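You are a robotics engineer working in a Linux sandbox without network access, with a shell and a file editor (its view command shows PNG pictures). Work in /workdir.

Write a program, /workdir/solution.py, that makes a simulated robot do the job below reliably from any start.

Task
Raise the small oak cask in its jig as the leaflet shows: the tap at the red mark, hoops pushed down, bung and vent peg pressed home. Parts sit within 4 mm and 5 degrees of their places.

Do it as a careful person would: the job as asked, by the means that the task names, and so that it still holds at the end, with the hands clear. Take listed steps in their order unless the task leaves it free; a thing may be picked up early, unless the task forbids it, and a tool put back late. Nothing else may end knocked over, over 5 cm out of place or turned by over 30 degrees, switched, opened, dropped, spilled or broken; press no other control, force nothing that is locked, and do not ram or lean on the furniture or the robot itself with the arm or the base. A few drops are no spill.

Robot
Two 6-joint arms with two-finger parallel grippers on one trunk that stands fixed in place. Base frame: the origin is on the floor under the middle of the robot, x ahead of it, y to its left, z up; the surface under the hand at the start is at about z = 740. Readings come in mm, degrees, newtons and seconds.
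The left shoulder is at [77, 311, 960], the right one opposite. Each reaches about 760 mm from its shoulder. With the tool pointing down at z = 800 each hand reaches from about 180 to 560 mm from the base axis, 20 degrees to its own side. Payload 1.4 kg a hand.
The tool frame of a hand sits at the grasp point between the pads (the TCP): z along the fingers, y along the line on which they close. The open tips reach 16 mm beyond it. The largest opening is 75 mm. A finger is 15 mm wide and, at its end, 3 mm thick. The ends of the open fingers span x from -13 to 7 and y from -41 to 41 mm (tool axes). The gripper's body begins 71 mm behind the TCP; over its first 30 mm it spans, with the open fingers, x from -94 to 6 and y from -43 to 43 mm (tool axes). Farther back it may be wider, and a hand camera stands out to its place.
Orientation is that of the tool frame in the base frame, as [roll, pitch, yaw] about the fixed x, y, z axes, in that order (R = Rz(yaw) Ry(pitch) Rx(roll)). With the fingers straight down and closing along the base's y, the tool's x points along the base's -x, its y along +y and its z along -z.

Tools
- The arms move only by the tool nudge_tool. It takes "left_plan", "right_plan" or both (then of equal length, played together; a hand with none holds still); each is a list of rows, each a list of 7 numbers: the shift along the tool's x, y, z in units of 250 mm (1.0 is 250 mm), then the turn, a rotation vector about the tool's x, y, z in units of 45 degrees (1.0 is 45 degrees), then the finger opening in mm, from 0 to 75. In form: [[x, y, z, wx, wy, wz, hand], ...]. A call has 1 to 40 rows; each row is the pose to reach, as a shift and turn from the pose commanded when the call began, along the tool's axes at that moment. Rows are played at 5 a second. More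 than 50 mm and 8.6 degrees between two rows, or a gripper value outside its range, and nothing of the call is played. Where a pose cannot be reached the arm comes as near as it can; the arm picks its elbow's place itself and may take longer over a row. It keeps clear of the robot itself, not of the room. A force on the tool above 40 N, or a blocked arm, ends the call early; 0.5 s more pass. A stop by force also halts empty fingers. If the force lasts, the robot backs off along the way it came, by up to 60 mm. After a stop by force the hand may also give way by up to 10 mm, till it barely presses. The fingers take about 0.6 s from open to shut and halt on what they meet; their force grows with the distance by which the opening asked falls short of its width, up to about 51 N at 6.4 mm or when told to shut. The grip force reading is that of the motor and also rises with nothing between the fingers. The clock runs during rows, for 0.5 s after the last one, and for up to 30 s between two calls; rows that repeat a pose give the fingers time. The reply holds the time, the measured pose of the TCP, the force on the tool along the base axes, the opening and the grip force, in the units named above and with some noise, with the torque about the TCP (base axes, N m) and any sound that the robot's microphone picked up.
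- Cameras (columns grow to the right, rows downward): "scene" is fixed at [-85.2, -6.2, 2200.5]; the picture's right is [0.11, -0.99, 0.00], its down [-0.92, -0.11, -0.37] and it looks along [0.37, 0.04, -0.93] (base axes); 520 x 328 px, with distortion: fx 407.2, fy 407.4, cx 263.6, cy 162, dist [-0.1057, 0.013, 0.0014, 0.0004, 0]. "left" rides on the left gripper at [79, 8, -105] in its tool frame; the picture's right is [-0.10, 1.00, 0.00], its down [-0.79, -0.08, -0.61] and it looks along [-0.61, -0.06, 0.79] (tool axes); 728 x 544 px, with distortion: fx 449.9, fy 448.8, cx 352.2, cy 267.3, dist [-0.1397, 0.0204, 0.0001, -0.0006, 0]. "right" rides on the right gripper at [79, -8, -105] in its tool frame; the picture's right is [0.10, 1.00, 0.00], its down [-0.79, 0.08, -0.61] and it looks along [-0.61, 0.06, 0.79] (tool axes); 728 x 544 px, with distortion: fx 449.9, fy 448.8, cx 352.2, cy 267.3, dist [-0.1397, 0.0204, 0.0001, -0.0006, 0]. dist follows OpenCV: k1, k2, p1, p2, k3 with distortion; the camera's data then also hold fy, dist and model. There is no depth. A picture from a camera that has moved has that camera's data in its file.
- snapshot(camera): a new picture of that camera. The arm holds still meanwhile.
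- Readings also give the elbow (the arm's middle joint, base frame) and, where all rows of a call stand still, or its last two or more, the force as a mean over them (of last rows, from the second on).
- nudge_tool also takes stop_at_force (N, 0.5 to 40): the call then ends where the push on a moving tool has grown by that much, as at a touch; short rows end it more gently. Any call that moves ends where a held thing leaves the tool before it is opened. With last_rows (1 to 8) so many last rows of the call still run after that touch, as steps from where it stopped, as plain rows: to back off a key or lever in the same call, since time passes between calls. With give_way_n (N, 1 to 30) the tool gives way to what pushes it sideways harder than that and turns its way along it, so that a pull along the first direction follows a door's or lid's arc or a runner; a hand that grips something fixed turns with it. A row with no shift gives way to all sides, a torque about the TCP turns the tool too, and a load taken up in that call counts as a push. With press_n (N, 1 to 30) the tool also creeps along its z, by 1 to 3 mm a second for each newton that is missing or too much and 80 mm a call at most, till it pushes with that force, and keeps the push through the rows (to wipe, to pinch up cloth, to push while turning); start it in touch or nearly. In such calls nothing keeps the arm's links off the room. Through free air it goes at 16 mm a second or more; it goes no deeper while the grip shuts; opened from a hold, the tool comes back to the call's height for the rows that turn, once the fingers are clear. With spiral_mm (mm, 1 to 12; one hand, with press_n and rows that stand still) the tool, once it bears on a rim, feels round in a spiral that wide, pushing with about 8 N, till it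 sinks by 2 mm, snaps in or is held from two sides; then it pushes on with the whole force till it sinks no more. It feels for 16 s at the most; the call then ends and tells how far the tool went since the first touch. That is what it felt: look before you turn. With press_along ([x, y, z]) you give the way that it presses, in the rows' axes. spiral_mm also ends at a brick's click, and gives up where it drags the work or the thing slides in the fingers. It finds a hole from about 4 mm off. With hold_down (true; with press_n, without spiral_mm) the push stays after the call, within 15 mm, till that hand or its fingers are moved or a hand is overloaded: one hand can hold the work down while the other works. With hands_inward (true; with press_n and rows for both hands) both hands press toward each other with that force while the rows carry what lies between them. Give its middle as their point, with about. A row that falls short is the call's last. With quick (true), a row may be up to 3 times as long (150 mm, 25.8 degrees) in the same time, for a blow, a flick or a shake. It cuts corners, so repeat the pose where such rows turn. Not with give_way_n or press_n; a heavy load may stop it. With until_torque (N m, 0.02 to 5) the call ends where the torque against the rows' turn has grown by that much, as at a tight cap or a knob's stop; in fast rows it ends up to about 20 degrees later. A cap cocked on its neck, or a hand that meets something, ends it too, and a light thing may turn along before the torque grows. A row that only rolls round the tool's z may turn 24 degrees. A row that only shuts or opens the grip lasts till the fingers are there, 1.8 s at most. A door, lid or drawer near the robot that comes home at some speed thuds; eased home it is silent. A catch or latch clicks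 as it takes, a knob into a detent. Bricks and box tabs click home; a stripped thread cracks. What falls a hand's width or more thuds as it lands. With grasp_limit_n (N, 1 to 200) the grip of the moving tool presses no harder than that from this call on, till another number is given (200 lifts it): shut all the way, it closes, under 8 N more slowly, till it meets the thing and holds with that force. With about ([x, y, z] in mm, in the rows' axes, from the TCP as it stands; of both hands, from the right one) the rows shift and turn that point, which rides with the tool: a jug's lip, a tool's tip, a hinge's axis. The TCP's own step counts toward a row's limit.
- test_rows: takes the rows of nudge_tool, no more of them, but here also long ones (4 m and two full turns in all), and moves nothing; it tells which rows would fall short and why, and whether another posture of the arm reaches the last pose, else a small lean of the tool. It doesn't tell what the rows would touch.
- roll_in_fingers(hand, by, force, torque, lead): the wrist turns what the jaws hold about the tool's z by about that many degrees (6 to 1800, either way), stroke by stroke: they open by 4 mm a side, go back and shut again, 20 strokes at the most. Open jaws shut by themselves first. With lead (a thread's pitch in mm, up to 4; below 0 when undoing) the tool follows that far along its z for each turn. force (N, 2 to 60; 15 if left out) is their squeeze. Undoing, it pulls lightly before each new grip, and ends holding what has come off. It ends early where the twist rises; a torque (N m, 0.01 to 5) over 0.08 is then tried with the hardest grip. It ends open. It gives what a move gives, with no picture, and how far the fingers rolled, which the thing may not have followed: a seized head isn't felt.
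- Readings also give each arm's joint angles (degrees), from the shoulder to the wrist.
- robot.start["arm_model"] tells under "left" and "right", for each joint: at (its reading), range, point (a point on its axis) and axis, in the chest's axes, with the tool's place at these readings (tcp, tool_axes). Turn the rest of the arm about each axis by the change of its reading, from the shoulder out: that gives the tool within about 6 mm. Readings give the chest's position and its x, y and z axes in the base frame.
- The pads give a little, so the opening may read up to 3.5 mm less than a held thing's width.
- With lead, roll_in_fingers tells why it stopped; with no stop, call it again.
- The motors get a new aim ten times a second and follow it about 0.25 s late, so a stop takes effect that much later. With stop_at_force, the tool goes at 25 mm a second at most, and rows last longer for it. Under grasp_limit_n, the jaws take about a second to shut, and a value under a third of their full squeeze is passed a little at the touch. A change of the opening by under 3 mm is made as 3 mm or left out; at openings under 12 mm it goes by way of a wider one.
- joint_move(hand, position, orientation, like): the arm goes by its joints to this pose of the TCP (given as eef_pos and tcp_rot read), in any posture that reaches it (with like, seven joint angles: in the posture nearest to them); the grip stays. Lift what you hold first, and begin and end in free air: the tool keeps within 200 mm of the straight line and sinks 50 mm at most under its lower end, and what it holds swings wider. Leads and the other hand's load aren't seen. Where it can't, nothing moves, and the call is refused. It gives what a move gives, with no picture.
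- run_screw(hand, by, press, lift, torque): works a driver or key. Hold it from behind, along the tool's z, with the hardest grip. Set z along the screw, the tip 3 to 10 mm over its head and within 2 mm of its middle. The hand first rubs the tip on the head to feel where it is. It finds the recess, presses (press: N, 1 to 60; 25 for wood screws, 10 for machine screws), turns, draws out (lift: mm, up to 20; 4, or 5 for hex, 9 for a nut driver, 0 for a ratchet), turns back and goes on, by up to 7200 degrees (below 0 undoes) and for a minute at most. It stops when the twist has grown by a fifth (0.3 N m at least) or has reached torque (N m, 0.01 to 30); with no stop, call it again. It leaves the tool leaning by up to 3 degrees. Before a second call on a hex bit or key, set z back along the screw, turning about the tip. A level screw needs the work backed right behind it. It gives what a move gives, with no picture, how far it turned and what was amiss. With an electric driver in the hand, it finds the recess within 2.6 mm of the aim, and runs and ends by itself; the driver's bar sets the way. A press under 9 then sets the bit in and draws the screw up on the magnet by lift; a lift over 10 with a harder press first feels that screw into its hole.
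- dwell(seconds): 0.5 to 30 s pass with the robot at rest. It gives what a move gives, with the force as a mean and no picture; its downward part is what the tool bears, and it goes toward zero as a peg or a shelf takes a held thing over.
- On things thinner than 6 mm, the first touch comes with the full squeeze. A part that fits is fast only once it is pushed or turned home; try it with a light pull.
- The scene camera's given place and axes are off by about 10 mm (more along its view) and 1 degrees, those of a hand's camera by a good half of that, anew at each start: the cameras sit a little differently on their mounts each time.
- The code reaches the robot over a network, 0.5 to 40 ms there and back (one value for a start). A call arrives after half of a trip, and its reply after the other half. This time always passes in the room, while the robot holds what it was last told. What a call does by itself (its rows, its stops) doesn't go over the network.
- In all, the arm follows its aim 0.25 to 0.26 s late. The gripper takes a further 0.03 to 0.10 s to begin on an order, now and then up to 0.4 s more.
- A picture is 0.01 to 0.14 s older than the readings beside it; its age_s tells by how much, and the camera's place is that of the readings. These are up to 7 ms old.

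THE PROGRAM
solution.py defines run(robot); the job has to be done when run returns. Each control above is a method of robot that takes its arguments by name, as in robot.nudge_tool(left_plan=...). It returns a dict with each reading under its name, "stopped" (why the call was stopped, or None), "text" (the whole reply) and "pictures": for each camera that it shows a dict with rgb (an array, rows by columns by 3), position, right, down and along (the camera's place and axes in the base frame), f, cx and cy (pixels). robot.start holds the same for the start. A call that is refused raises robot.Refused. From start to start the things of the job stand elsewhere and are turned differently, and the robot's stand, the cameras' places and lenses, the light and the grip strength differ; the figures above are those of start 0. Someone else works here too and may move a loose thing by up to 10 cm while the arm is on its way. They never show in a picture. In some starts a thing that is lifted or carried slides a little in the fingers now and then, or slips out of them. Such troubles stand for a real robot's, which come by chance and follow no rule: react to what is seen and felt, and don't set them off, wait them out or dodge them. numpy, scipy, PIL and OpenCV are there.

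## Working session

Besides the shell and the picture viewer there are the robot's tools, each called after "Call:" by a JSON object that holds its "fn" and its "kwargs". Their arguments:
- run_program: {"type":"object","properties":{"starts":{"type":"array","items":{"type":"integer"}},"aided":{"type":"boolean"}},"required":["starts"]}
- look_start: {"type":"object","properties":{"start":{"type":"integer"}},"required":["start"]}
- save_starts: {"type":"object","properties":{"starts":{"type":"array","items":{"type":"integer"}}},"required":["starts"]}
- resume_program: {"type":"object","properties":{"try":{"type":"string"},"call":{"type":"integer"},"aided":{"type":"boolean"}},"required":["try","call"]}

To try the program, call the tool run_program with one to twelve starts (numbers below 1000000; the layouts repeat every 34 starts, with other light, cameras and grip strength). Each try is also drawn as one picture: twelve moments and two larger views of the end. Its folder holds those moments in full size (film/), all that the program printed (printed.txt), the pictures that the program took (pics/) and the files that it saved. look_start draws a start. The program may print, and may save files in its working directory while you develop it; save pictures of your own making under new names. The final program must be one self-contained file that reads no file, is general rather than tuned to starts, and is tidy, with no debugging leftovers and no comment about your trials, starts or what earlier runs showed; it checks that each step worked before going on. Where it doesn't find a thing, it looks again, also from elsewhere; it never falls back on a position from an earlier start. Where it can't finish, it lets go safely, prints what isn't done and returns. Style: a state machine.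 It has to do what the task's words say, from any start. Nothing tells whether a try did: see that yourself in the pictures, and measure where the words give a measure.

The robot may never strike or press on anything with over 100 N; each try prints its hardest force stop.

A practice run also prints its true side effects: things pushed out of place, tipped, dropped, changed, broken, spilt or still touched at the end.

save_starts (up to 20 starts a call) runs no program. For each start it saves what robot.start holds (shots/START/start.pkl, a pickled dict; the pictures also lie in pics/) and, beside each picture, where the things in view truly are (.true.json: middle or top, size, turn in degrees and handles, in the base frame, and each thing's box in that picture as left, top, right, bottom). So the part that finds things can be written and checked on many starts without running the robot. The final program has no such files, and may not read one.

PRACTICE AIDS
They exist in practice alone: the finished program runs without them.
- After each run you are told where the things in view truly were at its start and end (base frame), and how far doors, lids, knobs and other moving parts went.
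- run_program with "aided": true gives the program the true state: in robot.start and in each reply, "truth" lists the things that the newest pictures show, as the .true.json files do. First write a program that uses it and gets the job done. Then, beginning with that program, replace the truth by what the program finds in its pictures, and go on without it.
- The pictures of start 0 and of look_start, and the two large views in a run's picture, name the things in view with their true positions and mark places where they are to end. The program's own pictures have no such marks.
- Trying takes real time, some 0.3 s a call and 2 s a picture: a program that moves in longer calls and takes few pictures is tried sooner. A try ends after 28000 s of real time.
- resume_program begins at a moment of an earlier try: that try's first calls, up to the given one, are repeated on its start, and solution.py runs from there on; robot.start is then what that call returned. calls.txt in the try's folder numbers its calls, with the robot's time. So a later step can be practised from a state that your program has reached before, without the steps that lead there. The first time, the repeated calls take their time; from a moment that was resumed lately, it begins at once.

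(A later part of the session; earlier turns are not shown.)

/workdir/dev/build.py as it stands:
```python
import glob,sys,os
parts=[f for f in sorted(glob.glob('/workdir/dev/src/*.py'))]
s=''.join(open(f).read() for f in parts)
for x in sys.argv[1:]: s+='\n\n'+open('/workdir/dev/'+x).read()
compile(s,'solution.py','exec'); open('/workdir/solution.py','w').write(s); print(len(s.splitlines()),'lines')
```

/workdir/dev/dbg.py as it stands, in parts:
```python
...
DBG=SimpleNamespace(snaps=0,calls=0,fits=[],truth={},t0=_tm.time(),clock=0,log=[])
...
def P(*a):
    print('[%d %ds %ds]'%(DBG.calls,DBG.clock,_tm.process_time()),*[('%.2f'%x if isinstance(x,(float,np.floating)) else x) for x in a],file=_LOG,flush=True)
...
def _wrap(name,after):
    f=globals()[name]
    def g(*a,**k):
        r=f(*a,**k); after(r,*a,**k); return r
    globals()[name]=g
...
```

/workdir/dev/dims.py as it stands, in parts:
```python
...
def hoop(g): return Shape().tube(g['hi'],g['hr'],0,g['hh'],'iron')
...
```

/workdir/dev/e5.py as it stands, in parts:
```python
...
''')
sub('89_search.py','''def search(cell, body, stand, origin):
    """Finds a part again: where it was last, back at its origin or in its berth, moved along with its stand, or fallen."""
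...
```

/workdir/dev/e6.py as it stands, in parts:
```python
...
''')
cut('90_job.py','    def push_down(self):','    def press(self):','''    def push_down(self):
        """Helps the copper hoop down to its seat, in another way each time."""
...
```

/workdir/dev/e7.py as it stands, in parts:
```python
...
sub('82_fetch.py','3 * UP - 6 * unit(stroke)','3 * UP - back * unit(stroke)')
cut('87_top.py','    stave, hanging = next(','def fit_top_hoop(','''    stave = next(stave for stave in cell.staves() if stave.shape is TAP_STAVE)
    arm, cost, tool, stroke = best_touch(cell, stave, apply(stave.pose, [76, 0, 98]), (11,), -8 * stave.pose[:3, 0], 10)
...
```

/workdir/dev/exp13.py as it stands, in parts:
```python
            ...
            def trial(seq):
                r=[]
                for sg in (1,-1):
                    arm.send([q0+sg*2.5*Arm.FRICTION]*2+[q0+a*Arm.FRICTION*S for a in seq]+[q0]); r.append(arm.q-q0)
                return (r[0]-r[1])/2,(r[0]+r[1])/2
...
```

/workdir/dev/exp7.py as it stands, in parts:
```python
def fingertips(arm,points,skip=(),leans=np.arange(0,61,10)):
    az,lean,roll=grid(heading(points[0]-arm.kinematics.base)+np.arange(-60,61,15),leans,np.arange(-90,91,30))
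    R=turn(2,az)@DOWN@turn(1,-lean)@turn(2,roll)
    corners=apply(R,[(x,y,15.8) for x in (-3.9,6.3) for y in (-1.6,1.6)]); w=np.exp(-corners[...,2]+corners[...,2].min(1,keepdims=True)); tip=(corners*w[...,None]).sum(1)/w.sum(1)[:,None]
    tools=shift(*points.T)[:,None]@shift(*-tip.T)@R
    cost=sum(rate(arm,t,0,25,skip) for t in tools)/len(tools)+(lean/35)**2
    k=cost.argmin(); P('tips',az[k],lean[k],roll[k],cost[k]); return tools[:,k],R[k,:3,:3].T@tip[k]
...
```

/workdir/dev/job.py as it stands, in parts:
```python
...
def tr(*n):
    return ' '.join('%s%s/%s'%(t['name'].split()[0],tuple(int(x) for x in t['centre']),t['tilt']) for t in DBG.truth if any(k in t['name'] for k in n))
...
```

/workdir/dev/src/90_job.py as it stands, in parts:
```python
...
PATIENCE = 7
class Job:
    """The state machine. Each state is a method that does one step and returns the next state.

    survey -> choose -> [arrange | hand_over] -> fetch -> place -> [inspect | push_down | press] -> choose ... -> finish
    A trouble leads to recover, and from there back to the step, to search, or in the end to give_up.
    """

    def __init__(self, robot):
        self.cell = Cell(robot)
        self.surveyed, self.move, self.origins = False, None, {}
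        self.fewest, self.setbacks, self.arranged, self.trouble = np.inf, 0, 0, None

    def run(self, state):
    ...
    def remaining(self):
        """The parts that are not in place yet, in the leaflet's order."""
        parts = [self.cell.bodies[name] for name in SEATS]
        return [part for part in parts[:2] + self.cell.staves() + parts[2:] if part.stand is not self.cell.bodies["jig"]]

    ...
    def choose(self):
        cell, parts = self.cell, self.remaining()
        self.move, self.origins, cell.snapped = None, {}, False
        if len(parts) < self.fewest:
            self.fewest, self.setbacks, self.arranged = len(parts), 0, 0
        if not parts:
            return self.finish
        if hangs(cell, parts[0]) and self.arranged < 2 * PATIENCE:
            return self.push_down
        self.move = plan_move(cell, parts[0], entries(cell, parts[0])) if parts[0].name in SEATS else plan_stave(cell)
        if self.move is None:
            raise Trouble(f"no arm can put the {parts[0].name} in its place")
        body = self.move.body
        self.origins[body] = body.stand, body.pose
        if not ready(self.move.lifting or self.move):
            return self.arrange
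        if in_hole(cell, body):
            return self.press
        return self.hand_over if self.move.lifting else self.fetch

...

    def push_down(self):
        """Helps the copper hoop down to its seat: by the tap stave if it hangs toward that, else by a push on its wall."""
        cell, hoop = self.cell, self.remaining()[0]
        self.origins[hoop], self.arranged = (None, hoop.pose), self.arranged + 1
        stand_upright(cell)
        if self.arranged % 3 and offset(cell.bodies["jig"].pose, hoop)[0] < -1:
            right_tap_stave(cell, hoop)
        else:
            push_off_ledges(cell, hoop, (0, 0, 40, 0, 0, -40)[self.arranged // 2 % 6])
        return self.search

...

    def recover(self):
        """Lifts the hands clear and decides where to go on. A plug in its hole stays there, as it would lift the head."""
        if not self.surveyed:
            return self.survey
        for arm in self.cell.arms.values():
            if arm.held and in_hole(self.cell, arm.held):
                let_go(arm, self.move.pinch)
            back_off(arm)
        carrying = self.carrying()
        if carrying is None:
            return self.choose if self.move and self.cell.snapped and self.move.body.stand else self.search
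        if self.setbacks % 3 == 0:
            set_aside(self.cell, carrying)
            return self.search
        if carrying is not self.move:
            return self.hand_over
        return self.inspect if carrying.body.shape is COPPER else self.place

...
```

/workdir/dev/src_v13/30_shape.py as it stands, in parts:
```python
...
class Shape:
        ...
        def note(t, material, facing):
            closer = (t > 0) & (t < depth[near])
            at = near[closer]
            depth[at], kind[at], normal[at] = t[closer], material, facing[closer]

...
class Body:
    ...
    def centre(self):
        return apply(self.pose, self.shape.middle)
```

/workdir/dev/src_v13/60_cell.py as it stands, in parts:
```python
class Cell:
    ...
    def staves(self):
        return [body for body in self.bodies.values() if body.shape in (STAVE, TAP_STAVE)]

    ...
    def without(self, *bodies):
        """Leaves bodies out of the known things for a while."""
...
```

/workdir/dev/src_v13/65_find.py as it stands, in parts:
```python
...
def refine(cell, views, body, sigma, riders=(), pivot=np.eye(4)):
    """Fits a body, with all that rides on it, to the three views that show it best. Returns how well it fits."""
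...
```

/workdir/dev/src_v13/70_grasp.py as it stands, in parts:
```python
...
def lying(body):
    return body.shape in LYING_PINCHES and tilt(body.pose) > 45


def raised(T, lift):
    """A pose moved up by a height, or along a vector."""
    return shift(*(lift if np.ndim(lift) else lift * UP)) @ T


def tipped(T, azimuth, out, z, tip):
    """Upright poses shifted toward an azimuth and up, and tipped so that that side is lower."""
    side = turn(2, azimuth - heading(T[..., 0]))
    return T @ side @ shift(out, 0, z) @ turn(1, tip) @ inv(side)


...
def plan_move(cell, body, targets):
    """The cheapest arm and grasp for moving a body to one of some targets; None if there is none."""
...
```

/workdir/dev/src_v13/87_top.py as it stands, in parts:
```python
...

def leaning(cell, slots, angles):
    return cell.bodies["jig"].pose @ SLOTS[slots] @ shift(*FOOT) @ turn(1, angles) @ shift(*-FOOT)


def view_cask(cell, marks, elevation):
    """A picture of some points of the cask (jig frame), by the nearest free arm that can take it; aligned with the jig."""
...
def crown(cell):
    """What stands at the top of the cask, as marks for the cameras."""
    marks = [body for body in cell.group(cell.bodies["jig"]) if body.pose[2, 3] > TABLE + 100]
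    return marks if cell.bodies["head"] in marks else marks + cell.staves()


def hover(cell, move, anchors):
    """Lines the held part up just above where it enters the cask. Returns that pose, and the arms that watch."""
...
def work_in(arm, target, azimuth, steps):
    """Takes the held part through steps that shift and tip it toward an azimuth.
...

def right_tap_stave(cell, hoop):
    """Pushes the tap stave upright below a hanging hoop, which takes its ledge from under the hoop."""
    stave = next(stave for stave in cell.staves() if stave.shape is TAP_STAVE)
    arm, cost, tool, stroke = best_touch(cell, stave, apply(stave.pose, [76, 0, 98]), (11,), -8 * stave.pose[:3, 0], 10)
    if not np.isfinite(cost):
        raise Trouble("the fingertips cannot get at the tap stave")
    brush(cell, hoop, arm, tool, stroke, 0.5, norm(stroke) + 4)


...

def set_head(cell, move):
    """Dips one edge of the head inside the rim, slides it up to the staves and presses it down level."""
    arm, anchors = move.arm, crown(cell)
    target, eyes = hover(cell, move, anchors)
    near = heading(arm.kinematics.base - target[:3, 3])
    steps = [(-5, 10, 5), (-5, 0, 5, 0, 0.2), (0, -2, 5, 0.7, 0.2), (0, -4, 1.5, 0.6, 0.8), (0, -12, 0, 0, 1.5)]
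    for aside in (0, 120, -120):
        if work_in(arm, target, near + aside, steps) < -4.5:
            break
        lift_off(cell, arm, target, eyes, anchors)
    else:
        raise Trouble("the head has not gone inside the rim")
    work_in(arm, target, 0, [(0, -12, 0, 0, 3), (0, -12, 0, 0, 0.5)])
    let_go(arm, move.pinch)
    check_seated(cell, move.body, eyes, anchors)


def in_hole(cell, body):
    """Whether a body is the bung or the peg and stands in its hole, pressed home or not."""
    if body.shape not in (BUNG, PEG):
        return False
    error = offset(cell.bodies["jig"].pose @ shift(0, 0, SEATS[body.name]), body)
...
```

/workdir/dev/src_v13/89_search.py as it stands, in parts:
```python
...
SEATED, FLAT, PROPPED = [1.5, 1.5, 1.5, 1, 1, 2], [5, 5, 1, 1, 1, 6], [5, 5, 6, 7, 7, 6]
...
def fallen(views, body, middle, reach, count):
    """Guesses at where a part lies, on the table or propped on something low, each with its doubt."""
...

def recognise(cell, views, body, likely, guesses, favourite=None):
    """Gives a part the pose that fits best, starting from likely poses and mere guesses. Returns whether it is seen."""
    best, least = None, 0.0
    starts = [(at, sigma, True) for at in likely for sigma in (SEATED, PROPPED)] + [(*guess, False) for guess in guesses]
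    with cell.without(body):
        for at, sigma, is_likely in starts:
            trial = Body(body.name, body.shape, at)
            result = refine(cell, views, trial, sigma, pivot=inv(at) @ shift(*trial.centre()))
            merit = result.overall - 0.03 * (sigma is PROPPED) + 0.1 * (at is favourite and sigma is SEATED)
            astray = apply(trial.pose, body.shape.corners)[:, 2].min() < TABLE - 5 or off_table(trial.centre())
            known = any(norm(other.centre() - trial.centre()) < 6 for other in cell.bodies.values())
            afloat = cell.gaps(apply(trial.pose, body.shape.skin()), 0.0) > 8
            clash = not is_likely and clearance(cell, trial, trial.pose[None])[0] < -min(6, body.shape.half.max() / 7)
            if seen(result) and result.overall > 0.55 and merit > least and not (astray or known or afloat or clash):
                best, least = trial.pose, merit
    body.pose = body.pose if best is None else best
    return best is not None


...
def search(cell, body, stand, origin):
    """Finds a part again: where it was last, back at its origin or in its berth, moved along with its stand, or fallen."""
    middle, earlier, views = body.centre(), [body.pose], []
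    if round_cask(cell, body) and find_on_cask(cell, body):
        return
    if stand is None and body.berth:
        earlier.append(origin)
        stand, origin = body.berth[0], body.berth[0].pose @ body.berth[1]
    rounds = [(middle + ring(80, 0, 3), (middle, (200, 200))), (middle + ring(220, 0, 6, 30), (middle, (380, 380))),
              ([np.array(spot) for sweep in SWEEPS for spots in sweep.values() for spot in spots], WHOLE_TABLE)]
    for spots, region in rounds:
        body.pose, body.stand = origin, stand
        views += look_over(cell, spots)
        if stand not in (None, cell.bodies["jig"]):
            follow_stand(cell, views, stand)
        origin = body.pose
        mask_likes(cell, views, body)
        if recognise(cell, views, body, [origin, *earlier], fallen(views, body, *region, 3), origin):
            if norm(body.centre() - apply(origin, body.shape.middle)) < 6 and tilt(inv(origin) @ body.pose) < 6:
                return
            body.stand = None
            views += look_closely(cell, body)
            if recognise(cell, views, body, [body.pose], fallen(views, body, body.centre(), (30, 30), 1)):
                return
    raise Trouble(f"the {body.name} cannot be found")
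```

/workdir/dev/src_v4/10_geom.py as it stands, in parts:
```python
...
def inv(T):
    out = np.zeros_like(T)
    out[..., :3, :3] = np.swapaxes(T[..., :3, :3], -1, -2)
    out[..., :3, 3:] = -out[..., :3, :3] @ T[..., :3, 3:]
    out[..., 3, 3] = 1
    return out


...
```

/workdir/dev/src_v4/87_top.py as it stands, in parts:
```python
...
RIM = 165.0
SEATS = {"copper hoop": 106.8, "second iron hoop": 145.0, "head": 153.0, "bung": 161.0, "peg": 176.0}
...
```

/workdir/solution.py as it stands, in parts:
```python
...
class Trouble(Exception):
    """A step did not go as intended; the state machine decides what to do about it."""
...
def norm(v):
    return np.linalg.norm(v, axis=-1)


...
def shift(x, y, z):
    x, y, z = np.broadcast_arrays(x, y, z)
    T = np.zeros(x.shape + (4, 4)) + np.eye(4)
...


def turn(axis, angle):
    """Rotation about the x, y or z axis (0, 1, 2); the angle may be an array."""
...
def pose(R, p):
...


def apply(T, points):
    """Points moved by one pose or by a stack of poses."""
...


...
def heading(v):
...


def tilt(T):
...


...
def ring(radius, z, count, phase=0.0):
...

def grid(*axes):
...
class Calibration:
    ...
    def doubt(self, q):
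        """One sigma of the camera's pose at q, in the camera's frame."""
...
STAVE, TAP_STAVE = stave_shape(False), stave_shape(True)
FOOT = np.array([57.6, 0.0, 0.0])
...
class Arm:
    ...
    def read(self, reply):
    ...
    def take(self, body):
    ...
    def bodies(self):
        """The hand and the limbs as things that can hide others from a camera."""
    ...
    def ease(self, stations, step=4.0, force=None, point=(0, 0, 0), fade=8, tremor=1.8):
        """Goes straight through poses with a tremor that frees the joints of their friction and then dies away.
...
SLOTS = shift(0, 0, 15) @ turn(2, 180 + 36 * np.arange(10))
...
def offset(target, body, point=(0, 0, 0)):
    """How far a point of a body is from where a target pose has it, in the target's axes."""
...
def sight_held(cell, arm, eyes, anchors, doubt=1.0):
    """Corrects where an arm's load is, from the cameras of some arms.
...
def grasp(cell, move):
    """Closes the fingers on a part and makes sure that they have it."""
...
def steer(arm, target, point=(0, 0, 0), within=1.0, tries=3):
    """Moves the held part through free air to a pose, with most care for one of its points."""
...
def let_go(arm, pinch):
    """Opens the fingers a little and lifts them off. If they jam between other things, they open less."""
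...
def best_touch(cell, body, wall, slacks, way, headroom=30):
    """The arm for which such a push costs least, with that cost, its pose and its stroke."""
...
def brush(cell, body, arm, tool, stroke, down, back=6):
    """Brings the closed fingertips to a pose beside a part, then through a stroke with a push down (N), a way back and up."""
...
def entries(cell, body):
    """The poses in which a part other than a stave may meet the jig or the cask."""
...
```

```bash
cd /workdir/dev; python - <<'E'
def sub(p,a,b):
    s=open('src/'+p).read(); assert s.count(a)==1,(p,a,s.count(a)); open('src/'+p,'w').write(s.replace(a,b))
# a stave set down beside the groove
sub('89_search.py','''def recognise(cell''','''def beside_slot(cell, body, origin):
    """Guesses at where a stave stands that has been set down outside the groove, each with its doubt."""
    if body not in cell.staves() or body.stand is not cell.bodies["jig"]:
        return []
    x, y, yaw = grid([12, 22], [-12, 0, 12], [-20, 0, 20])
    return [(at, PROPPED) for at in origin @ shift(*FOOT) @ shift(x, y, 0) @ turn(2, yaw) @ shift(*-FOOT)]


def recognise(cell''')
sub('89_search.py','''        if recognise(cell, views, body, [origin, *earlier], fallen(views, body, *region, 3), origin):
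''','''        guesses = fallen(views, body, *region, 3) + beside_slot(cell, body, origin)
        if recognise(cell, views, body, [origin, *earlier], guesses, origin):
''')
# a stave that leans far out
sub('87_top.py','''def right_tap_stave(cell, hoop):
    """Pushes the tap stave upright below a hanging hoop, which takes its ledge from under the hoop."""
    stave = next(stave for stave in cell.staves() if stave.shape is TAP_STAVE)
    arm, cost, tool, stroke = best_touch(cell, stave, apply(stave.pose, [76, 0, 98]), (11,), -8 * stave.pose[:3, 0], 10)
    if not np.isfinite(cost):
        raise Trouble("the fingertips cannot get at the tap stave")
    brush(cell, hoop, arm, tool, stroke, 0.5, norm(stroke) + 4)
''','''def right_stave(cell, stave, wall, way):
    """Pushes a point on a stave's outside (its own frame) along a way with the fingertips."""
    arm, cost, tool, stroke = best_touch(cell, stave, apply(stave.pose, wall), (11,), way, 10)
    if not np.isfinite(cost):
        raise Trouble(f"the fingertips cannot get at the {stave.name}")
    brush(cell, stave, arm, tool, stroke, 0.5, min(norm(stroke) + 4, 20))


def right_tap_stave(cell):
    """Pushes the tap stave upright below a hanging hoop, which takes its ledge from under the hoop."""
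    stave = next(stave for stave in cell.staves() if stave.shape is TAP_STAVE)
    right_stave(cell, stave, [76, 0, 98], -8 * stave.pose[:3, 0])


def footed_in(cell, body):
    """The slot's pose if a body is a stave that has its foot there and leans outward, else None."""
    slots = cell.bodies["jig"].pose @ SLOTS
    slot = min(slots, key=lambda slot: norm(offset(slot, body, FOOT)))
    leans = norm(offset(slot, body, FOOT)) < 10 and offset(slot, body, SHOULDER)[0] > 8 and not lying(body)
    return slot if body in cell.staves() and leans else None
''')
sub('87_top.py','''def leaning(cell, slots''','''SHOULDER = np.array([66.0, 0, 135])     # on a stave's outside, below its rim


def leaning(cell, slots''')
sub('90_job.py','right_tap_stave(cell, hoop)','right_tap_stave(cell)')
sub('90_job.py','''        if self.move is None:
            raise Trouble(f"no arm''','''        if self.move is None and footed_in(cell, parts[0]) is not None and self.arranged < 3:
            return self.straighten
        if self.move is None:
            raise Trouble(f"no arm''')
sub('90_job.py','''    def push_down(self):''','''    def straighten(self):
        """Pushes a stave back into the ring that leans too far out to be taken."""
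        cell, stave = self.cell, self.remaining()[0]
        slot = footed_in(cell, stave)
        self.origins[stave], self.arranged = (cell.bodies["jig"], slot), self.arranged + 1
        right_stave(cell, stave, SHOULDER, (apply(slot, SHOULDER) - apply(stave.pose, SHOULDER)) * [1, 1, 0])
        return self.search

    def push_down(self):''')
# the head after the pressing
sub('87_top.py','''def set_head(cell, move):
    """Dips one edge of the head inside the rim, slides it up to the staves and presses it down level."""
    arm, anchors = move.arm, crown(cell)
    target, eyes = hover(cell, move, anchors)
    near''','''def dip_head(cell, arm, target, eyes, anchors):
    """Dips one edge of the held head inside the rim, slides it up to the staves and presses it down level."""
    near''')
sub('87_top.py','''    work_in(arm, target, 0, [(0, -12, 0, 0, 3), (0, -12, 0, 0, 0.5)])
    let_go(arm, move.pinch)
''','''    work_in(arm, target, 0, [(0, -12, 0, 0, 3), (0, -12, 0, 0, 0.5)])


def set_head(cell, move):
    arm, anchors = move.arm, crown(cell)
    target, eyes = hover(cell, move, anchors)
    dip_head(cell, arm, target, eyes, anchors)
    let_go(arm, move.pinch)
''')
s=open('src/87_top.py').read()
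s+='''

def pose_head(cell, at):
    """Gives the head a pose, and the bung and the peg theirs in it."""
    for name in ("head", "bung", "peg"):
        cell.bodies[name].pose = at @ shift(0, 0, SEATS[name] - SEATS["head"])


def head_tipped(cell):
    """Whether the head is seen to be tipped, with the bung and the peg in it. They get the poses that fit best."""
    head, plugs = cell.bodies["head"], [cell.bodies["bung"], cell.bodies["peg"]]
    seat, views, trials = cell.bodies["jig"].pose @ shift(0, 0, SEATS["head"]), [], []
    marks = np.r_[ring(55, RIM, 8), ring(10, 210, 4)]
    for elevation in ((20, 36), (45, 70)):
        with suppress(Trouble):
            views.append(view_cask(cell, marks, elevation))
        for at in [seat, *(tipped(seat, azimuth, -4, 1, 14) for azimuth in range(0, 360, 45))] if views else ():
            pose_head(cell, at)
            result = refine(cell, views, head, [2, 2, 1.5, 3, 3, 0.01], plugs)
            trials.append((result.overall + np.mean(result.riders) - 0.15 * (tilt(head.pose) > 6), head.pose))
        pose_head(cell, max(trials, key=lambda trial: trial[0], default=(0, seat))[1])
        if views and tilt(head.pose) < 6:
            return False
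        trials = []
    if not views:
        raise Trouble("no camera can get a view of the head")
    return True


def level_head(cell, move):
    """Lifts the tipped head by the held peg, and sets it in anew."""
    arm, peg, head, jig = move.arm, move.body, cell.bodies["head"], cell.bodies["jig"]
    head.pose, peg.stand = peg.pose @ shift(0, 0, SEATS["head"] - SEATS["peg"]), jig
    target = jig.pose @ shift(0, 0, RIM) @ turn(2, heading((inv(jig.pose) @ head.pose)[:, 0]))
    arm.take(head)
    try:
        with cell.without(peg, cell.bodies["bung"]):
            arm.ease(raised(arm.tool(), 25), 2.0)
            anchors = [cell.bodies["second iron hoop"], *cell.staves()]
            steer(arm, raised(target, 13), within=2.0, tries=2)
            sight_held(cell, arm, [arm], anchors)
            dip_head(cell, arm, target, [arm], anchors)
    finally:
        pose_head(cell, head.pose)
        let_go(arm, move.pinch)
'''
open('src/87_top.py','w').write(s)
sub('90_job.py','''        if not parts:
            return self.finish
''','''        if not parts:
            return self.verify
''')
sub('90_job.py','''    def recover(self):''','''    def verify(self):
        """Looks whether the head has stayed level under the pressing."""
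        return self.level if head_tipped(self.cell) else self.finish

    def level(self):
        """Takes the head by its peg to set it level again."""
        cell, peg = self.cell, self.cell.bodies["peg"]
        self.arranged += 1
        move = self.arranged < PATIENCE and plan_move(cell, peg, entries(cell, peg))
        if not move:
            print("Giving up: the head sits tipped in the cask.")
            return self.finish
        grasp(cell, move)
        level_head(cell, move)
        return self.verify

    def recover(self):''')
sub('90_job.py','''    survey -> choose -> [arrange | hand_over] -> fetch -> place -> [inspect | push_down | press] -> choose ... -> finish
''','''    survey -> choose -> [arrange | hand_over] -> fetch -> place -> [inspect | press] -> choose ... -> verify -> finish
    Where a part sits amiss, choose leads to straighten or push_down, and verify to level.
''')
E
python build.py; cp final_v13.py ../solution.py; cat h_hang.py h_b.py h_hang3.py; cat sh.sh; grep -n "^def plan_move" -A32 src/70_grasp.py; sed -n 22,31p src/65_find.py; grep -n "^def grasp_costs" -A14 src/70_grasp.py; grep -n "def park" -A22 src/60_cell.py
```

```text
3025 lines
_restore=restore
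def restore(robot):
    job=_restore(robot); cell=job.cell; B=cell.bodies; jig=B['jig']; DBG.calls=585
    cell.note(robot.start)
    for a in cell.arms.values(): a.local=np.eye(4); a.command=a.q+a.sag; a.in_step=False; a.opening=a.width
    B['first iron hoop'].pose=jig.pose@shift(0,0,15); B['bottom'].pose=jig.pose@shift(0,0,29)@turn(2,90); B['bottom'].stand=B['first iron hoop'].stand=jig
    for k,s in enumerate(sorted(cell.staves(),key=lambda s:s.shape is not TAP_STAVE)): s.pose,s.stand=jig.pose@SLOTS[k],jig
    h=B['copper hoop']; DBG.origin=(None,h.pose); h.pose=jig.pose@shift(0,0,106.8); job.fewest=5
    return job
FIRST='begin'
def _begin(s):
    s.origins={s.cell.bodies['copper hoop']:DBG.origin}; return s.search
_begin.__name__='begin'; Job2.begin=_begin
HOOK['choose']=lambda s:s.cell.bodies['copper hoop'].stand is not None or s.arranged>=globals().get('MOST',5)
_wrap('best_touch',lambda r,cell,b,wall,sl,way,*a:P('  touch',r[0].hand,r[1],'way',way,r[2] is not None and 180-tilt(r[2])))
_ez=Arm.ease
def _e2(s,T,*a,**k):
    _ez(s,T,*a,**k); p=apply(inv(DBG.cell.bodies['jig'].pose)@s.tool(),FLANK); P('   tip r %.1f az %d z %.1f'%(norm(p[:2]),heading(p),p[2]),tr('copper'),tilts())
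Arm.ease=_e2
CKGLOB='/workdir/runs/057_start135/ckpt_*.pkl'
BAD=(60,)
def _begin(s):
    cell=s.cell; h=cell.bodies['copper hoop']
    for az in BAD:
        find_on_cask(cell,h)
        if not hangs(cell,h): break
        push_off_ledges(cell,h,az-heading(apply(h.pose,[0,0,20])-cell.bodies['jig'].pose[:3,3]))
    P('STATE own logic'); s.origins={h:DBG.origin}; return s.search
_begin.__name__='begin'; Job2.begin=_begin
MOST=8
#!/bin/bash
grep -v -E "fit#|CKPT|watch|heights|STATE search|recognise True" $(ls -d /workdir/runs/0* | tail -1)/log.txt | sed -E 's/^\[([0-9]+) [0-9]+s [0-9]+s\] +/\1 /' | cut -c1-120
165:def plan_move(cell, body, targets):
166-    """The cheapest arm and grasp for moving a body to one of some targets; None if there is none."""
167-    moves = []
168-    for arm, pinch in itertools.product(cell.arms.values(), LYING_PINCHES[body.shape] if lying(body) else [PINCHES[body.shape]]):
169-        costs = grasp_costs(arm, body, pinch)
170-        able = np.flatnonzero(np.isfinite(costs))
171-        cost, hold, _ = cheapest(arm, body, pinch, pinch.holds[able], costs[able], targets)
172-        if np.isfinite(cost):
173-            moves.append(Move(arm, body, pinch, able[hold], cost))
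174-    return best_move(moves)
175-
176-
177-def ready(move):
178-    """Whether there is a move, and its part can be taken as it lies."""
179-    return move is not None and move.cost < AWKWARD
180-
181-
182-def plan_turn(cell, body, targets):
183-    """The cheapest skewed squeeze after which the bottom can be moved to a target; None if there is none."""
184-    moves = []
185-    for arm in cell.arms.values():
186-        costs = grasp_costs(arm, body, TURNING)
187-        for skew in set(TURNING.skews) - {0}:
188-            index = np.where(TURNING.skews == skew, costs, np.inf).argmin()
189-            move = Move(arm, body, TURNING, index, costs[index])
190-            turned = Body(body.name, BOTTOM, body.pose @ move.grasp @ inv(move.hold))
191-            with cell.without(body):
192-                later = plan_move(cell, turned, targets) if ready(move) else None
193-            if ready(later):
194-                move.cost += 2 * later.cost
195-                moves.append(move)
196-    return best_move(moves)
197-
    loose = Loose(body, sigma, pivot, riders)
    cameras = [Loose(view, [1.5, 1.5, 1.5, 0.3, 0.3, 0.3]) for view in views] if len(views) > 1 else []
    results = fit(views, group, scene, [loose, *cameras], [loose])
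    for camera in cameras:
        camera.set(np.zeros(6))
    result = results[body]
    result.riders = [results[rider].share for rider in riders]
    return result


139:def grasp_costs(arm, body, pinch):
140-    """What each way of pinching a body from above costs; the fingers may touch a lid itself."""
141-    costs, up = pinch.costs.copy(), pinch.ups @ body.pose[2, :3]
142-    above = up >= max(up.max() - 0.005, 0.7)
143-    skip = [body] * (body.shape in (BOTTOM, HEAD))
144-    costs[above] += np.minimum(rate(arm, body.pose @ pinch.poses[above], pinch.opening, pinch.lift, skip), AWKWARD)
145-    return np.where(above, costs, np.inf)
146-
147-
148-class Move:
149-    """An arm, a body, and one way of pinching it.
150-
151-    A stave's move names its slot and, if the stave lies, the other arm's move that lifts it. A move that only
152-    shifts a part on the table names the spots that will do.
153-    """
120:    def park(self, arm):
121-        """Takes the arm out of the other's way, to its own side."""
122-        side = 1 if arm.hand == "left" else -1
123-        arm.local = np.eye(4)
124-        arm.travel(np.r_[18.0 * side, arm.FOLDED], opening=None if arm.held else 75)
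125-
126-    # calibration
127-
128-    def sight_fingers(self, view):
129-        calibration = self.arms[view.hand].calibration
130-        hand, kept = self.own_hand(view), view.pose
131-        view.pose = hand.pose @ calibration.nominal
132-        loose = Loose(view, 1.3 * calibration.SIGMA[6:12])
133-        result = fit([view], [hand], lambda view: [hand, *self.bodies.values()], [loose], [loose])[hand]
134-        if result.share > 0.6:
135-            calibration.mounts.append((inv(hand.pose) @ view.pose, weight_of(loose.covariance, [0.2] * 3 + [0.1] * 3)))
136-        view.pose = kept
137-
138-    def sight_jig(self, view):
139-        """Finds the jig in a view without trusting the camera's pose; returns where it appears to stand."""
140-        calibration = self.arms[view.hand].calibration
141-        known = self.bodies.get("jig")
142-        middle, reach = (known.pose[:2, 3], (170, 170)) if known else ((560, 50), (330, 420))
```

```bash
cd /workdir/dev; cat h_surv.py; cat job.py; grep -n "def _wrap" -A10 dbg.py; grep -n "^def tr\b\|^def tr(" -A4 dbg.py job.py
```

```text
HOOK['choose']=lambda s:True
_run=run
def run(robot):
    _run(robot); raise RuntimeError('practice stop after the survey')
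DBG.n=('',)
def tr(*n):
    return ' '.join('%s%s/%s'%(t['name'].split()[0],tuple(int(x) for x in t['centre']),t['tilt']) for t in DBG.truth if any(k in t['name'] for k in n))
def tilts():
    d={int(round(((t['yaw']+90)%360)/36))%10:t['tilt'] for t in DBG.truth if 'stave' in t['name'] and norm(np.subtract(t['centre'][:2],DBG.cell.bodies['jig'].pose[:2,3]))<90}
    return ''.join(str(min(9,int(d[k]))) if k in d else '-' for k in range(10))
def tnear(b):
    t=truth(b.name.split()[-1] if b.name in SEATS else 'stave',b.centre()); return t and (t['name'],(np.array(t['centre'])-b.centre()).round(),t['yaw'],t['tilt'])
_wrap('rim_lines',lambda r,*a:P('  leans',r[0],tilts(),'clarity',(r[1]*10).round()))
_ph=plan_hooking
def plan_hooking(cell):
    r=_ph(cell)
    if _sys._getframe(1).f_code.co_name=='fit_copper_hoop': P('  hooking slot %.1f'%((r[0]-180)%360/36),*r[1:])
    return r
_wrap('hoop_heights',lambda r,cell,v,h:P('  heights',r,tnear(h)))
_wrap("recognise",lambda r,cell,v,b,l,g,*a:P('  recognise',r,len(v),len(g),b.centre(),'tilt',tilt(b.pose),'z',b.pose[:3,2],'x',b.pose[:3,0],tnear(b)))
_wrap('follow_stand',lambda r,cell,v,b:P('  stand',b.name,b.pose[:2,3],heading(b.pose[:,0])))
_wrap('lay_down',lambda r,cell,m,*a:P('  laid down',m.body.centre(),tnear(m.body)))
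_wrap('shove',lambda r,cell,b:P('  shoved to',b.centre(),tnear(b)))
_wrap('plan_shove',lambda r,cell,b:P('  shoved plan',r[0],r[1].hand,'lean',180-tilt(r[2]),'x',r[2][:3,0],tnear(b)))
_sh0=Arm.shut
def _s(s,*a,**k): _sh0(s,*a,**k); P('  shut',s.width)
Arm.shut=_s
_th=Arm.thrust
def _t(s,T,f,p): _th(s,T,f,p); P('  thrust',f[2],s.held and _rel(s.held),s.cell.snapped,s.force)
Arm.thrust=_t
_wrap('work_in',lambda r,arm,*a:P('  work_in',r))
HOOK={}; FIRST='choose'
class Job2(Job):
    def run(s,state):
        while state:
            n=state.__name__; m=s.move
            if n=='choose':
                s.cell.note(s.cell.robot.dwell(seconds=0.5)); ckpt('choose',s,s.cell.robot)
                if m: P('DONE',m.body.name,m.body.stand and m.body.stand.name,tnear(m.body),tilts())
                if 'choose' in HOOK and HOOK['choose'](s): return
            elif n=='fetch': P('STATE fetch',m.body.name,m.arm.hand,'pinch',STAVE_PINCHES.index(m.pinch) if m.pinch in STAVE_PINCHES else '','lean %d'%np.degrees(np.arccos(-m.grasp[2,2])).round(),'from',slot_of(s.cell,m.body),'slot',getattr(m,'slot',''))
            elif n!='place': P('STATE',n)
            try:
                if n in HOOK and n!='choose': HOOK[n](s)
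                state=state()
            except Exception as t:
                s.trouble,s.setbacks=t,s.setbacks+1
                P('TROUBLE',n,s.setbacks,repr(t))
                if not isinstance(t,Trouble): _tb.print_exc(file=_LOG); _LOG.flush()
                state=s.recover if s.setbacks<PATIENCE else s.give_up
        P('END',[p.name for p in s.remaining()] if s.surveyed else 'unsurveyed'); print('END left',len(s.remaining()) if s.surveyed else 'all','clock',DBG.clock)
@guarded
def run(robot):
    job=restore(robot)
    if isinstance(job,Cell):
        cell,job=job,Job2(robot); job.cell=cell; cell.snapped=False; job.surveyed=True; cell.fences=[f for f in cell.fences if f is not getattr(cell,'unseen',0)]
        for b in cell.bodies.values(): b.__dict__.setdefault('stand',None)
    job=job or Job2(robot); DBG.cell=job.cell; job.origins={}; job.__dict__.setdefault('arranged',0)
    job.run(getattr(job,FIRST) if job.surveyed else job.survey)
76:def _wrap(name,after):
77-    f=globals()[name]
78-    def g(*a,**k):
79-        r=f(*a,**k); after(r,*a,**k); return r
80-    globals()[name]=g
81-_off=offset
82-def _rel(b):
83-    c=DBG.cell; J=c.bodies['jig'].pose
84-    if b.shape in (STAVE,TAP_STAVE):
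85-        k=int(norm(apply(J@SLOTS,[FOOT])[:,0]-apply(b.pose,FOOT)).argmin()); return k,_off(J@SLOTS[k],b,FOOT),ut(inv(J@SLOTS[k])@b.pose)[3:]
86-    T=inv(J)@b.pose; return T[:3,3],np.degrees(T[:2,2]),round(float(heading(T[:,0])),1)
job.py:2:def tr(*n):
job.py-3-    return ' '.join('%s%s/%s'%(t['name'].split()[0],tuple(int(x) for x in t['centre']),t['tilt']) for t in DBG.truth if any(k in t['name'] for k in n))
job.py-4-def tilts():
job.py-5-    d={int(round(((t['yaw']+90)%360)/36))%10:t['tilt'] for t in DBG.truth if 'stave' in t['name'] and norm(np.subtract(t['centre'][:2],DBG.cell.bodies['jig'].pose[:2,3]))<90}
job.py-6-    return ''.join(str(min(9,int(d[k]))) if k in d else '-' for k in range(10))
```

```bash
cd /workdir/dev; cat > h_tip.py <<'E'
CKGLOB='/workdir/runs/067_start136/ckpt_*.pkl'
_restore=restore
def restore(robot):
    job=_restore(robot); cell=job.cell; B=cell.bodies; jig=B['jig']; DBG.calls=698
    cell.note(robot.start)
    for a in cell.arms.values(): a.local=np.eye(4); a.command=a.q+a.sag; a.in_step=False; a.opening=a.width
    for n,z in SEATS.items(): B[n].pose,B[n].stand=jig.pose@shift(0,0,z)@turn(2,90),jig
    for k,s in enumerate(sorted(cell.staves(),key=lambda s:s.shape is not TAP_STAVE)): s.pose,s.stand=jig.pose@SLOTS[k],jig
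    job.fewest=0; job.arranged=PATIENCE-4
    return job
FIRST='verify'
_wrap('refine',lambda r,cell,v,b,*a:P('  refine',len(v),r.overall,r.riders,'tilt',tilt(b.pose),b.pose[:2,2],b.centre()))
_wrap('head_tipped',lambda r,cell:P('TIPPED',r,tilt(cell.bodies['head'].pose),tr('head','bung','peg')))
_wrap('work_in',lambda r,arm,*a:P('  now',tr('head','bung','peg')))
E
python build.py dbg.py job.py h_surv.py; grep -n "^def restore" -A16 dbg.py
```

```text
3191 lines
61:def restore(robot):
62-    st=robot.start
63-    if not st.get('clock'): return None
64-    G=_glob_ids(); best=None
65-    for f in _gl.glob(globals().get('CKGLOB','/workdir/runs/*/ckpt_*.pkl')):
66-        key,calls,data=_pk.load(open(f,'rb')); d=abs(key[0]-st['clock'])/20+norm(np.subtract(key[1],st['left_eef_pos']))+norm(np.subtract(key[2],st['right_eef_pos']))
67-        if best is None or d<best[0]: best=(d,f,calls,data)
68-    class U(_pk.Unpickler):
69-        def persistent_load(s,k): return robot if k=='ROBOT' else G[k]
70-    DBG.calls=best[2]; DBG.last=st; P('RESUME',best[1],best[0]); return U(_io.BytesIO(best[3])).load()
71-def truth(name,near=None):
72-    T=[t for t in DBG.truth if name in t['name']]
73-    return T if near is None else min(T,key=lambda t:norm(np.subtract(t['centre'],near)),default=None)
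74-def ut(T): return untwist(T)
75-
76-def _wrap(name,after):
77-    f=globals()[name]
```

Call:
{"fn": "run_program", "kwargs": {"starts": [136], "aided": true}}

```text
start 136: the program crashed; ended at 138 s after 61 calls; force stops 0; side effects: none; picture: runs/067_start136/film.png
truly, at the start (base frame, mm): tap stave middle [304.0, -11.0, 821.0], turned -73.0 degrees; oak stave middle [332.0, -57.0, 821.0], turned -73.0 degrees; oak stave middle [347.0, -106.0, 821.0], turned -73.0 degrees; oak stave middle [361.0, -156.0, 821.0], turned -73.0 degrees; oak stave middle [376.0, -206.0, 821.0], turned -73.0 degrees; oak stave middle [452.0, 502.0, 821.0], turned -110.0 degrees; oak stave middle [434.0, 454.0, 821.0], turned -110.0 degrees; oak stave middle [417.0, 404.0, 821.0], turned -110.0 degrees; oak stave middle [398.0, 356.0, 821.0], turned -110.0 degrees; oak stave middle [379.0, 307.0, 821.0], turned -110.0 degrees; iron hoop middle [601.0, 271.0, 750.0], turned -75.0 degrees; iron hoop middle [625.0, 475.0, 750.0], turned -108.0 degrees; copper hoop middle [702.0, -276.0, 748.0], turned -114.0 degrees; cask bottom middle [641.0, 84.0, 751.0], turned -83.0 degrees; cask head middle [581.0, -72.0, 750.0], turned -94.0 degrees; rubber bung middle [505.0, -397.0, 761.0], turned -121.0 degrees
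truly, at the end (base frame, mm): tap stave middle [304.0, -11.0, 821.0], turned -73.0 degrees; oak stave middle [332.0, -57.0, 821.0], turned -73.0 degrees; oak stave middle [347.0, -106.0, 821.0], turned -73.0 degrees; oak stave middle [361.0, -156.0, 821.0], turned -73.0 degrees; oak stave middle [376.0, -206.0, 821.0], turned -73.0 degrees; oak stave middle [452.0, 502.0, 821.0], turned -110.0 degrees; oak stave middle [434.0, 454.0, 821.0], turned -110.0 degrees; oak stave middle [417.0, 404.0, 821.0], turned -110.0 degrees; oak stave middle [398.0, 356.0, 821.0], turned -110.0 degrees; oak stave middle [379.0, 307.0, 821.0], turned -110.0 degrees; iron hoop middle [601.0, 271.0, 750.0], turned -75.0 degrees; iron hoop middle [625.0, 475.0, 750.0], turned -108.0 degrees; copper hoop middle [702.0, -276.0, 748.0], turned -114.0 degrees; cask bottom middle [641.0, 84.0, 751.0], turned -83.0 degrees; cask head middle [581.0, -72.0, 750.0], turned -94.0 degrees; rubber bung middle [505.0, -397.0, 761.0], turned -121.0 degrees
Traceback (most recent call last):
  File "solution.py", line 3191, in run
    _run(robot); raise RuntimeError('practice stop after the survey')
                 ^^^^^^^^^^^^^^^^^^^^^^^^^^^^^^^^^^^^^^^^^^^^^^^^^^^^
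RuntimeError: practice stop after the survey
```

```bash
cd /workdir/dev; ls ../runs | tail -2; ls ../runs/067*; python build.py dbg.py job.py h_tip.py
```

```text
066_start145
067_start136
calls.txt
ckpt_0061.pkl
film
film.png
fits.pkl
log.txt
pics
printed.txt
solution.py
3201 lines
```

Call:
{"fn": "resume_program", "kwargs": {"try": "066_start136", "call": 698, "aided": true}}

```text
start 136: the program ran to its end; ended at 1600 s after 36 calls; force stops 0; side effects: none; picture: runs/068_start136/film.png
truly, at the start (base frame, mm): tap stave middle [304.0, -11.0, 821.0], turned -73.0 degrees; oak stave middle [332.0, -57.0, 821.0], turned -73.0 degrees; oak stave middle [347.0, -106.0, 821.0], turned -73.0 degrees; oak stave middle [361.0, -156.0, 821.0], turned -73.0 degrees; oak stave middle [376.0, -206.0, 821.0], turned -73.0 degrees; oak stave middle [452.0, 502.0, 821.0], turned -110.0 degrees; oak stave middle [434.0, 454.0, 821.0], turned -110.0 degrees; oak stave middle [417.0, 404.0, 821.0], turned -110.0 degrees; oak stave middle [398.0, 356.0, 821.0], turned -110.0 degrees; oak stave middle [379.0, 307.0, 821.0], turned -110.0 degrees; iron hoop middle [601.0, 271.0, 750.0], turned -75.0 degrees; iron hoop middle [625.0, 475.0, 750.0], turned -108.0 degrees; copper hoop middle [702.0, -276.0, 748.0], turned -114.0 degrees; cask bottom middle [641.0, 84.0, 751.0], turned -83.0 degrees; cask head middle [581.0, -72.0, 750.0], turned -94.0 degrees; rubber bung middle [505.0, -397.0, 761.0], turned -121.0 degrees
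truly, at the end (base frame, mm): tap stave middle [415.0, 90.0, 830.0], turned -89.0 degrees; oak stave middle [440.0, 54.0, 830.0], turned -54.0 degrees; oak stave middle [471.0, 32.0, 830.0], turned -19.0 degrees; oak stave middle [508.0, 32.0, 830.0], turned 18.0 degrees; oak stave middle [539.0, 53.0, 830.0], turned 53.0 degrees; oak stave middle [508.0, 149.0, 830.0], turned 163.0 degrees; oak stave middle [551.0, 89.0, 830.0], turned 89.0 degrees; oak stave middle [540.0, 126.0, 830.0], turned 126.0 degrees; oak stave middle [440.0, 126.0, 830.0], turned -125.0 degrees; oak stave middle [470.0, 148.0, 830.0], turned -161.0 degrees; iron hoop middle [490.0, 90.0, 765.0], turned -101.0 degrees; iron hoop middle [490.0, 91.0, 895.0], turned -153.0 degrees; copper hoop middle [490.0, 91.0, 855.0], turned -44.0 degrees; cask head middle [490.0, 91.0, 903.0], turned -71.0 degrees; rubber bung middle [490.0, 91.0, 915.0], turned -51.0 degrees; vent peg middle [490.0, 91.0, 935.0], turned -75.0 degrees
END left 0 clock 1600.4
```

```bash
cd /workdir/dev; python build.py; grep -v -E "fit#|CKPT|watch" $(ls -d /workdir/runs/0* | tail -1)/log.txt | cut -c1-190 | head -90
```

```text
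3025 lines
[61 0s 1s] RESUME /workdir/runs/067_start136/ckpt_0061.pkl 73.54
[698 0s 1s] STATE verify
[701 1520s 2s]   refine 1 0.51 [np.float64(0.6517291133385302), np.float64(0.7735954482839492)] tilt 9.96 [-0.1 -0.1] [493.2  87.7 905.1]
[701 1520s 2s]   refine 1 0.31 [np.float64(0.24927212196208598), np.float64(0.5176018138248284)] tilt 15.73 [ 0.2 -0.1] [489.6  84.7 901.9]
[701 1520s 2s]   refine 1 0.48 [np.float64(0.42796943722088415), np.float64(0.6925501120731828)] tilt 3.31 [-0.1  0. ] [489.9  84.5 905.4]
[701 1520s 2s]   refine 1 0.47 [np.float64(0.5124111319384831), np.float64(0.6551086628094751)] tilt 4.84 [-0.1  0.1] [490.8  83.6 905.8]
[701 1520s 2s]   refine 1 0.61 [np.float64(0.6988933319058841), np.float64(0.7736319084911116)] tilt 13.98 [-0.2 -0. ] [496.6  85.5 905.9]
[701 1520s 2s]   refine 1 0.87 [np.float64(0.9142566061495564), np.float64(0.8580206904991483)] tilt 16.47 [-0.2 -0.2] [495.1  90.8 905.8]
[701 1520s 3s]   refine 1 0.82 [np.float64(0.907101359423405), np.float64(0.8635080378047488)] tilt 16.52 [-0.2 -0.2] [494.8  91.2 906. ]
[701 1520s 3s]   refine 1 0.41 [np.float64(0.8184808389747953), np.float64(0.8318426334230861)] tilt 15.84 [-0.1 -0.2] [492.8  91.7 905.3]
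[701 1520s 3s]   refine 1 0.51 [np.float64(0.7778162381647572), np.float64(0.7804911288046165)] tilt 14.45 [-0.1 -0.2] [492.4  91.4 905.6]
[704 1525s 4s]   refine 2 0.82 [np.float64(0.9412046699383746), np.float64(0.8854788972255431)] tilt 16.26 [-0.2 -0.2] [493.7  89.3 904.8]
[704 1525s 4s]   refine 2 0.49 [np.float64(0.6708569562120029), np.float64(0.7927487191185152)] tilt 11.91 [-0.1 -0.2] [491.3  88.3 905. ]
[704 1525s 4s]   refine 2 0.46 [np.float64(0.5447111302975814), np.float64(0.4445878795147321)] tilt 3.20 [-0.   0.1] [489.   86.  906.6]
[704 1525s 5s]   refine 2 0.43 [np.float64(0.5050037199025024), np.float64(0.563523515691294)] tilt 5.09 [-0.1  0. ] [490.4  85.4 906.6]
[704 1525s 5s]   refine 2 0.69 [np.float64(0.9334120833161922), np.float64(0.8382599309787876)] tilt 16.02 [-0.2 -0.2] [496.2  86.6 904.8]
[704 1525s 5s]   refine 2 0.86 [np.float64(0.94228263143229), np.float64(0.8722092834978133)] tilt 16.39 [-0.2 -0.2] [495.3  89.2 905.4]
[704 1525s 6s]   refine 2 0.83 [np.float64(0.9417218134835647), np.float64(0.8809074954242647)] tilt 16.45 [-0.2 -0.2] [494.9  90.2 905.3]
[704 1525s 6s]   refine 2 0.84 [np.float64(0.9349975203465721), np.float64(0.8923741346578575)] tilt 16.43 [-0.2 -0.2] [493.9  90.6 905.2]
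[704 1525s 6s]   refine 2 0.71 [np.float64(0.9264975506177914), np.float64(0.8574659160577919)] tilt 15.93 [-0.2 -0.2] [492.5  90.3 904.9]
[704 1525s 6s] TIPPED True 16.39 cask(493, 92, 904)/16 rubber(490, 90, 915)/17
[704 1525s 6s] STATE level
[708 1539s 7s]   locate peg 0.90/0.15/37 [ -0.5  -1.1 177.4] [-10.7 -12. ] 0.40
[711 1543s 7s]   locate peg 0.90/0.07/38 [ -0.5  -0.9 177.5] [-10.6 -11.7] 0.40
[712 1547s 7s]   reached peg left lean 30 skew 0 err [-0.6  0.   0.1]
[713 1549s 7s]   shut 12.50
[715 1558s 7s]   steer [-0.1  0.6 -0.9]
[717 1559s 8s]   locate head 0.71/0.60/52 [  2.8   0.5 177.3] [-0.3  0.7] -0.20
[718 1564s 8s]   steer [-0.5  0.6 -0.8]
[719 1566s 8s]   bear [-0.   0.  -0.2] -> [  3.9  -2.8 165.7] [-4.5  2.3] 0.50 w 12.50
[720 1568s 9s]   bear [-0.6  0.3 -0.2] -> [ -1.3   0.9 162.5] [-4.  2.] 0.70 w 12.50
[721 1570s 9s]   bear [-0.5  0.3 -0.8] -> [ -2.5   1.6 159.9] [-1.2  0.5] 0.60 w 12.50
[722 1572s 9s]   bear [-0.   0.  -1.5] -> [ -0.5   1.4 153.9] [ 0.  -0.1] 0.80 w 12.50
[722 1572s 9s]   work_in -11.12
[722 1572s 9s]   now cask(489, 92, 904)/0 rubber(489, 92, 915)/1
[723 1574s 9s]   bear [ 0. -0. -3.] -> [ -1.    0.4 153.6] [ 0.1 -0. ] 0.50 w 12.50
[724 1575s 9s]   bear [ 0.  -0.  -0.5] -> [ -0.2   0.5 153.9] [-0.  0.] 0.60 w 12.50
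[724 1575s 9s]   work_in -11.13
[724 1575s 9s]   now cask(489, 92, 904)/0 rubber(489, 92, 915)/0
[728 1581s 9s] STATE verify
[732 1592s 9s]   refine 1 0.84 [np.float64(0.9050399036643517), np.float64(0.9152855575273123)] tilt 1.37 [-0. -0.] [493.6  89.  904.3]
[732 1592s 10s]   refine 1 0.58 [np.float64(0.9036934910820543), np.float64(0.9245520703754835)] tilt 1.67 [ 0. -0.] [493.2  89.2 904.3]
[732 1592s 10s]   refine 1 0.45 [np.float64(0.6896025689946749), np.float64(0.8831026976764811)] tilt 5.47 [0.  0.1] [491.4  87.2 905.5]
[732 1592s 10s]   refine 1 0.71 [np.float64(0.9077097187027449), np.float64(0.9233041677229267)] tilt 1.27 [-0. -0.] [494.1  88.4 904. ]
[732 1592s 10s]   refine 1 0.75 [np.float64(0.9139386271570137), np.float64(0.9247012132382855)] tilt 1.37 [-0. -0.] [494.1  88.3 903.9]
[732 1592s 10s]   refine 1 0.82 [np.float64(0.9019345617186345), np.float64(0.9232123610727252)] tilt 1.38 [-0. -0.] [493.8  88.7 904.2]
[732 1592s 10s]   refine 1 0.82 [np.float64(0.9002351774863698), np.float64(0.9210910769206567)] tilt 1.44 [-0. -0.] [493.4  89.2 904.4]
[732 1592s 11s]   refine 1 0.84 [np.float64(0.902238865250743), np.float64(0.9183940845955038)] tilt 1.47 [-0. -0.] [493.1  89.5 904.6]
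[732 1592s 11s]   refine 1 0.85 [np.float64(0.9007135540831717), np.float64(0.9213917704206352)] tilt 1.47 [-0. -0.] [492.9  89.8 904.7]
[732 1592s 11s] TIPPED False 1.47 cask(490, 91, 903)/1 rubber(490, 91, 915)/1
[732 1592s 11s] STATE finish
[734 1600s 11s] END []
```

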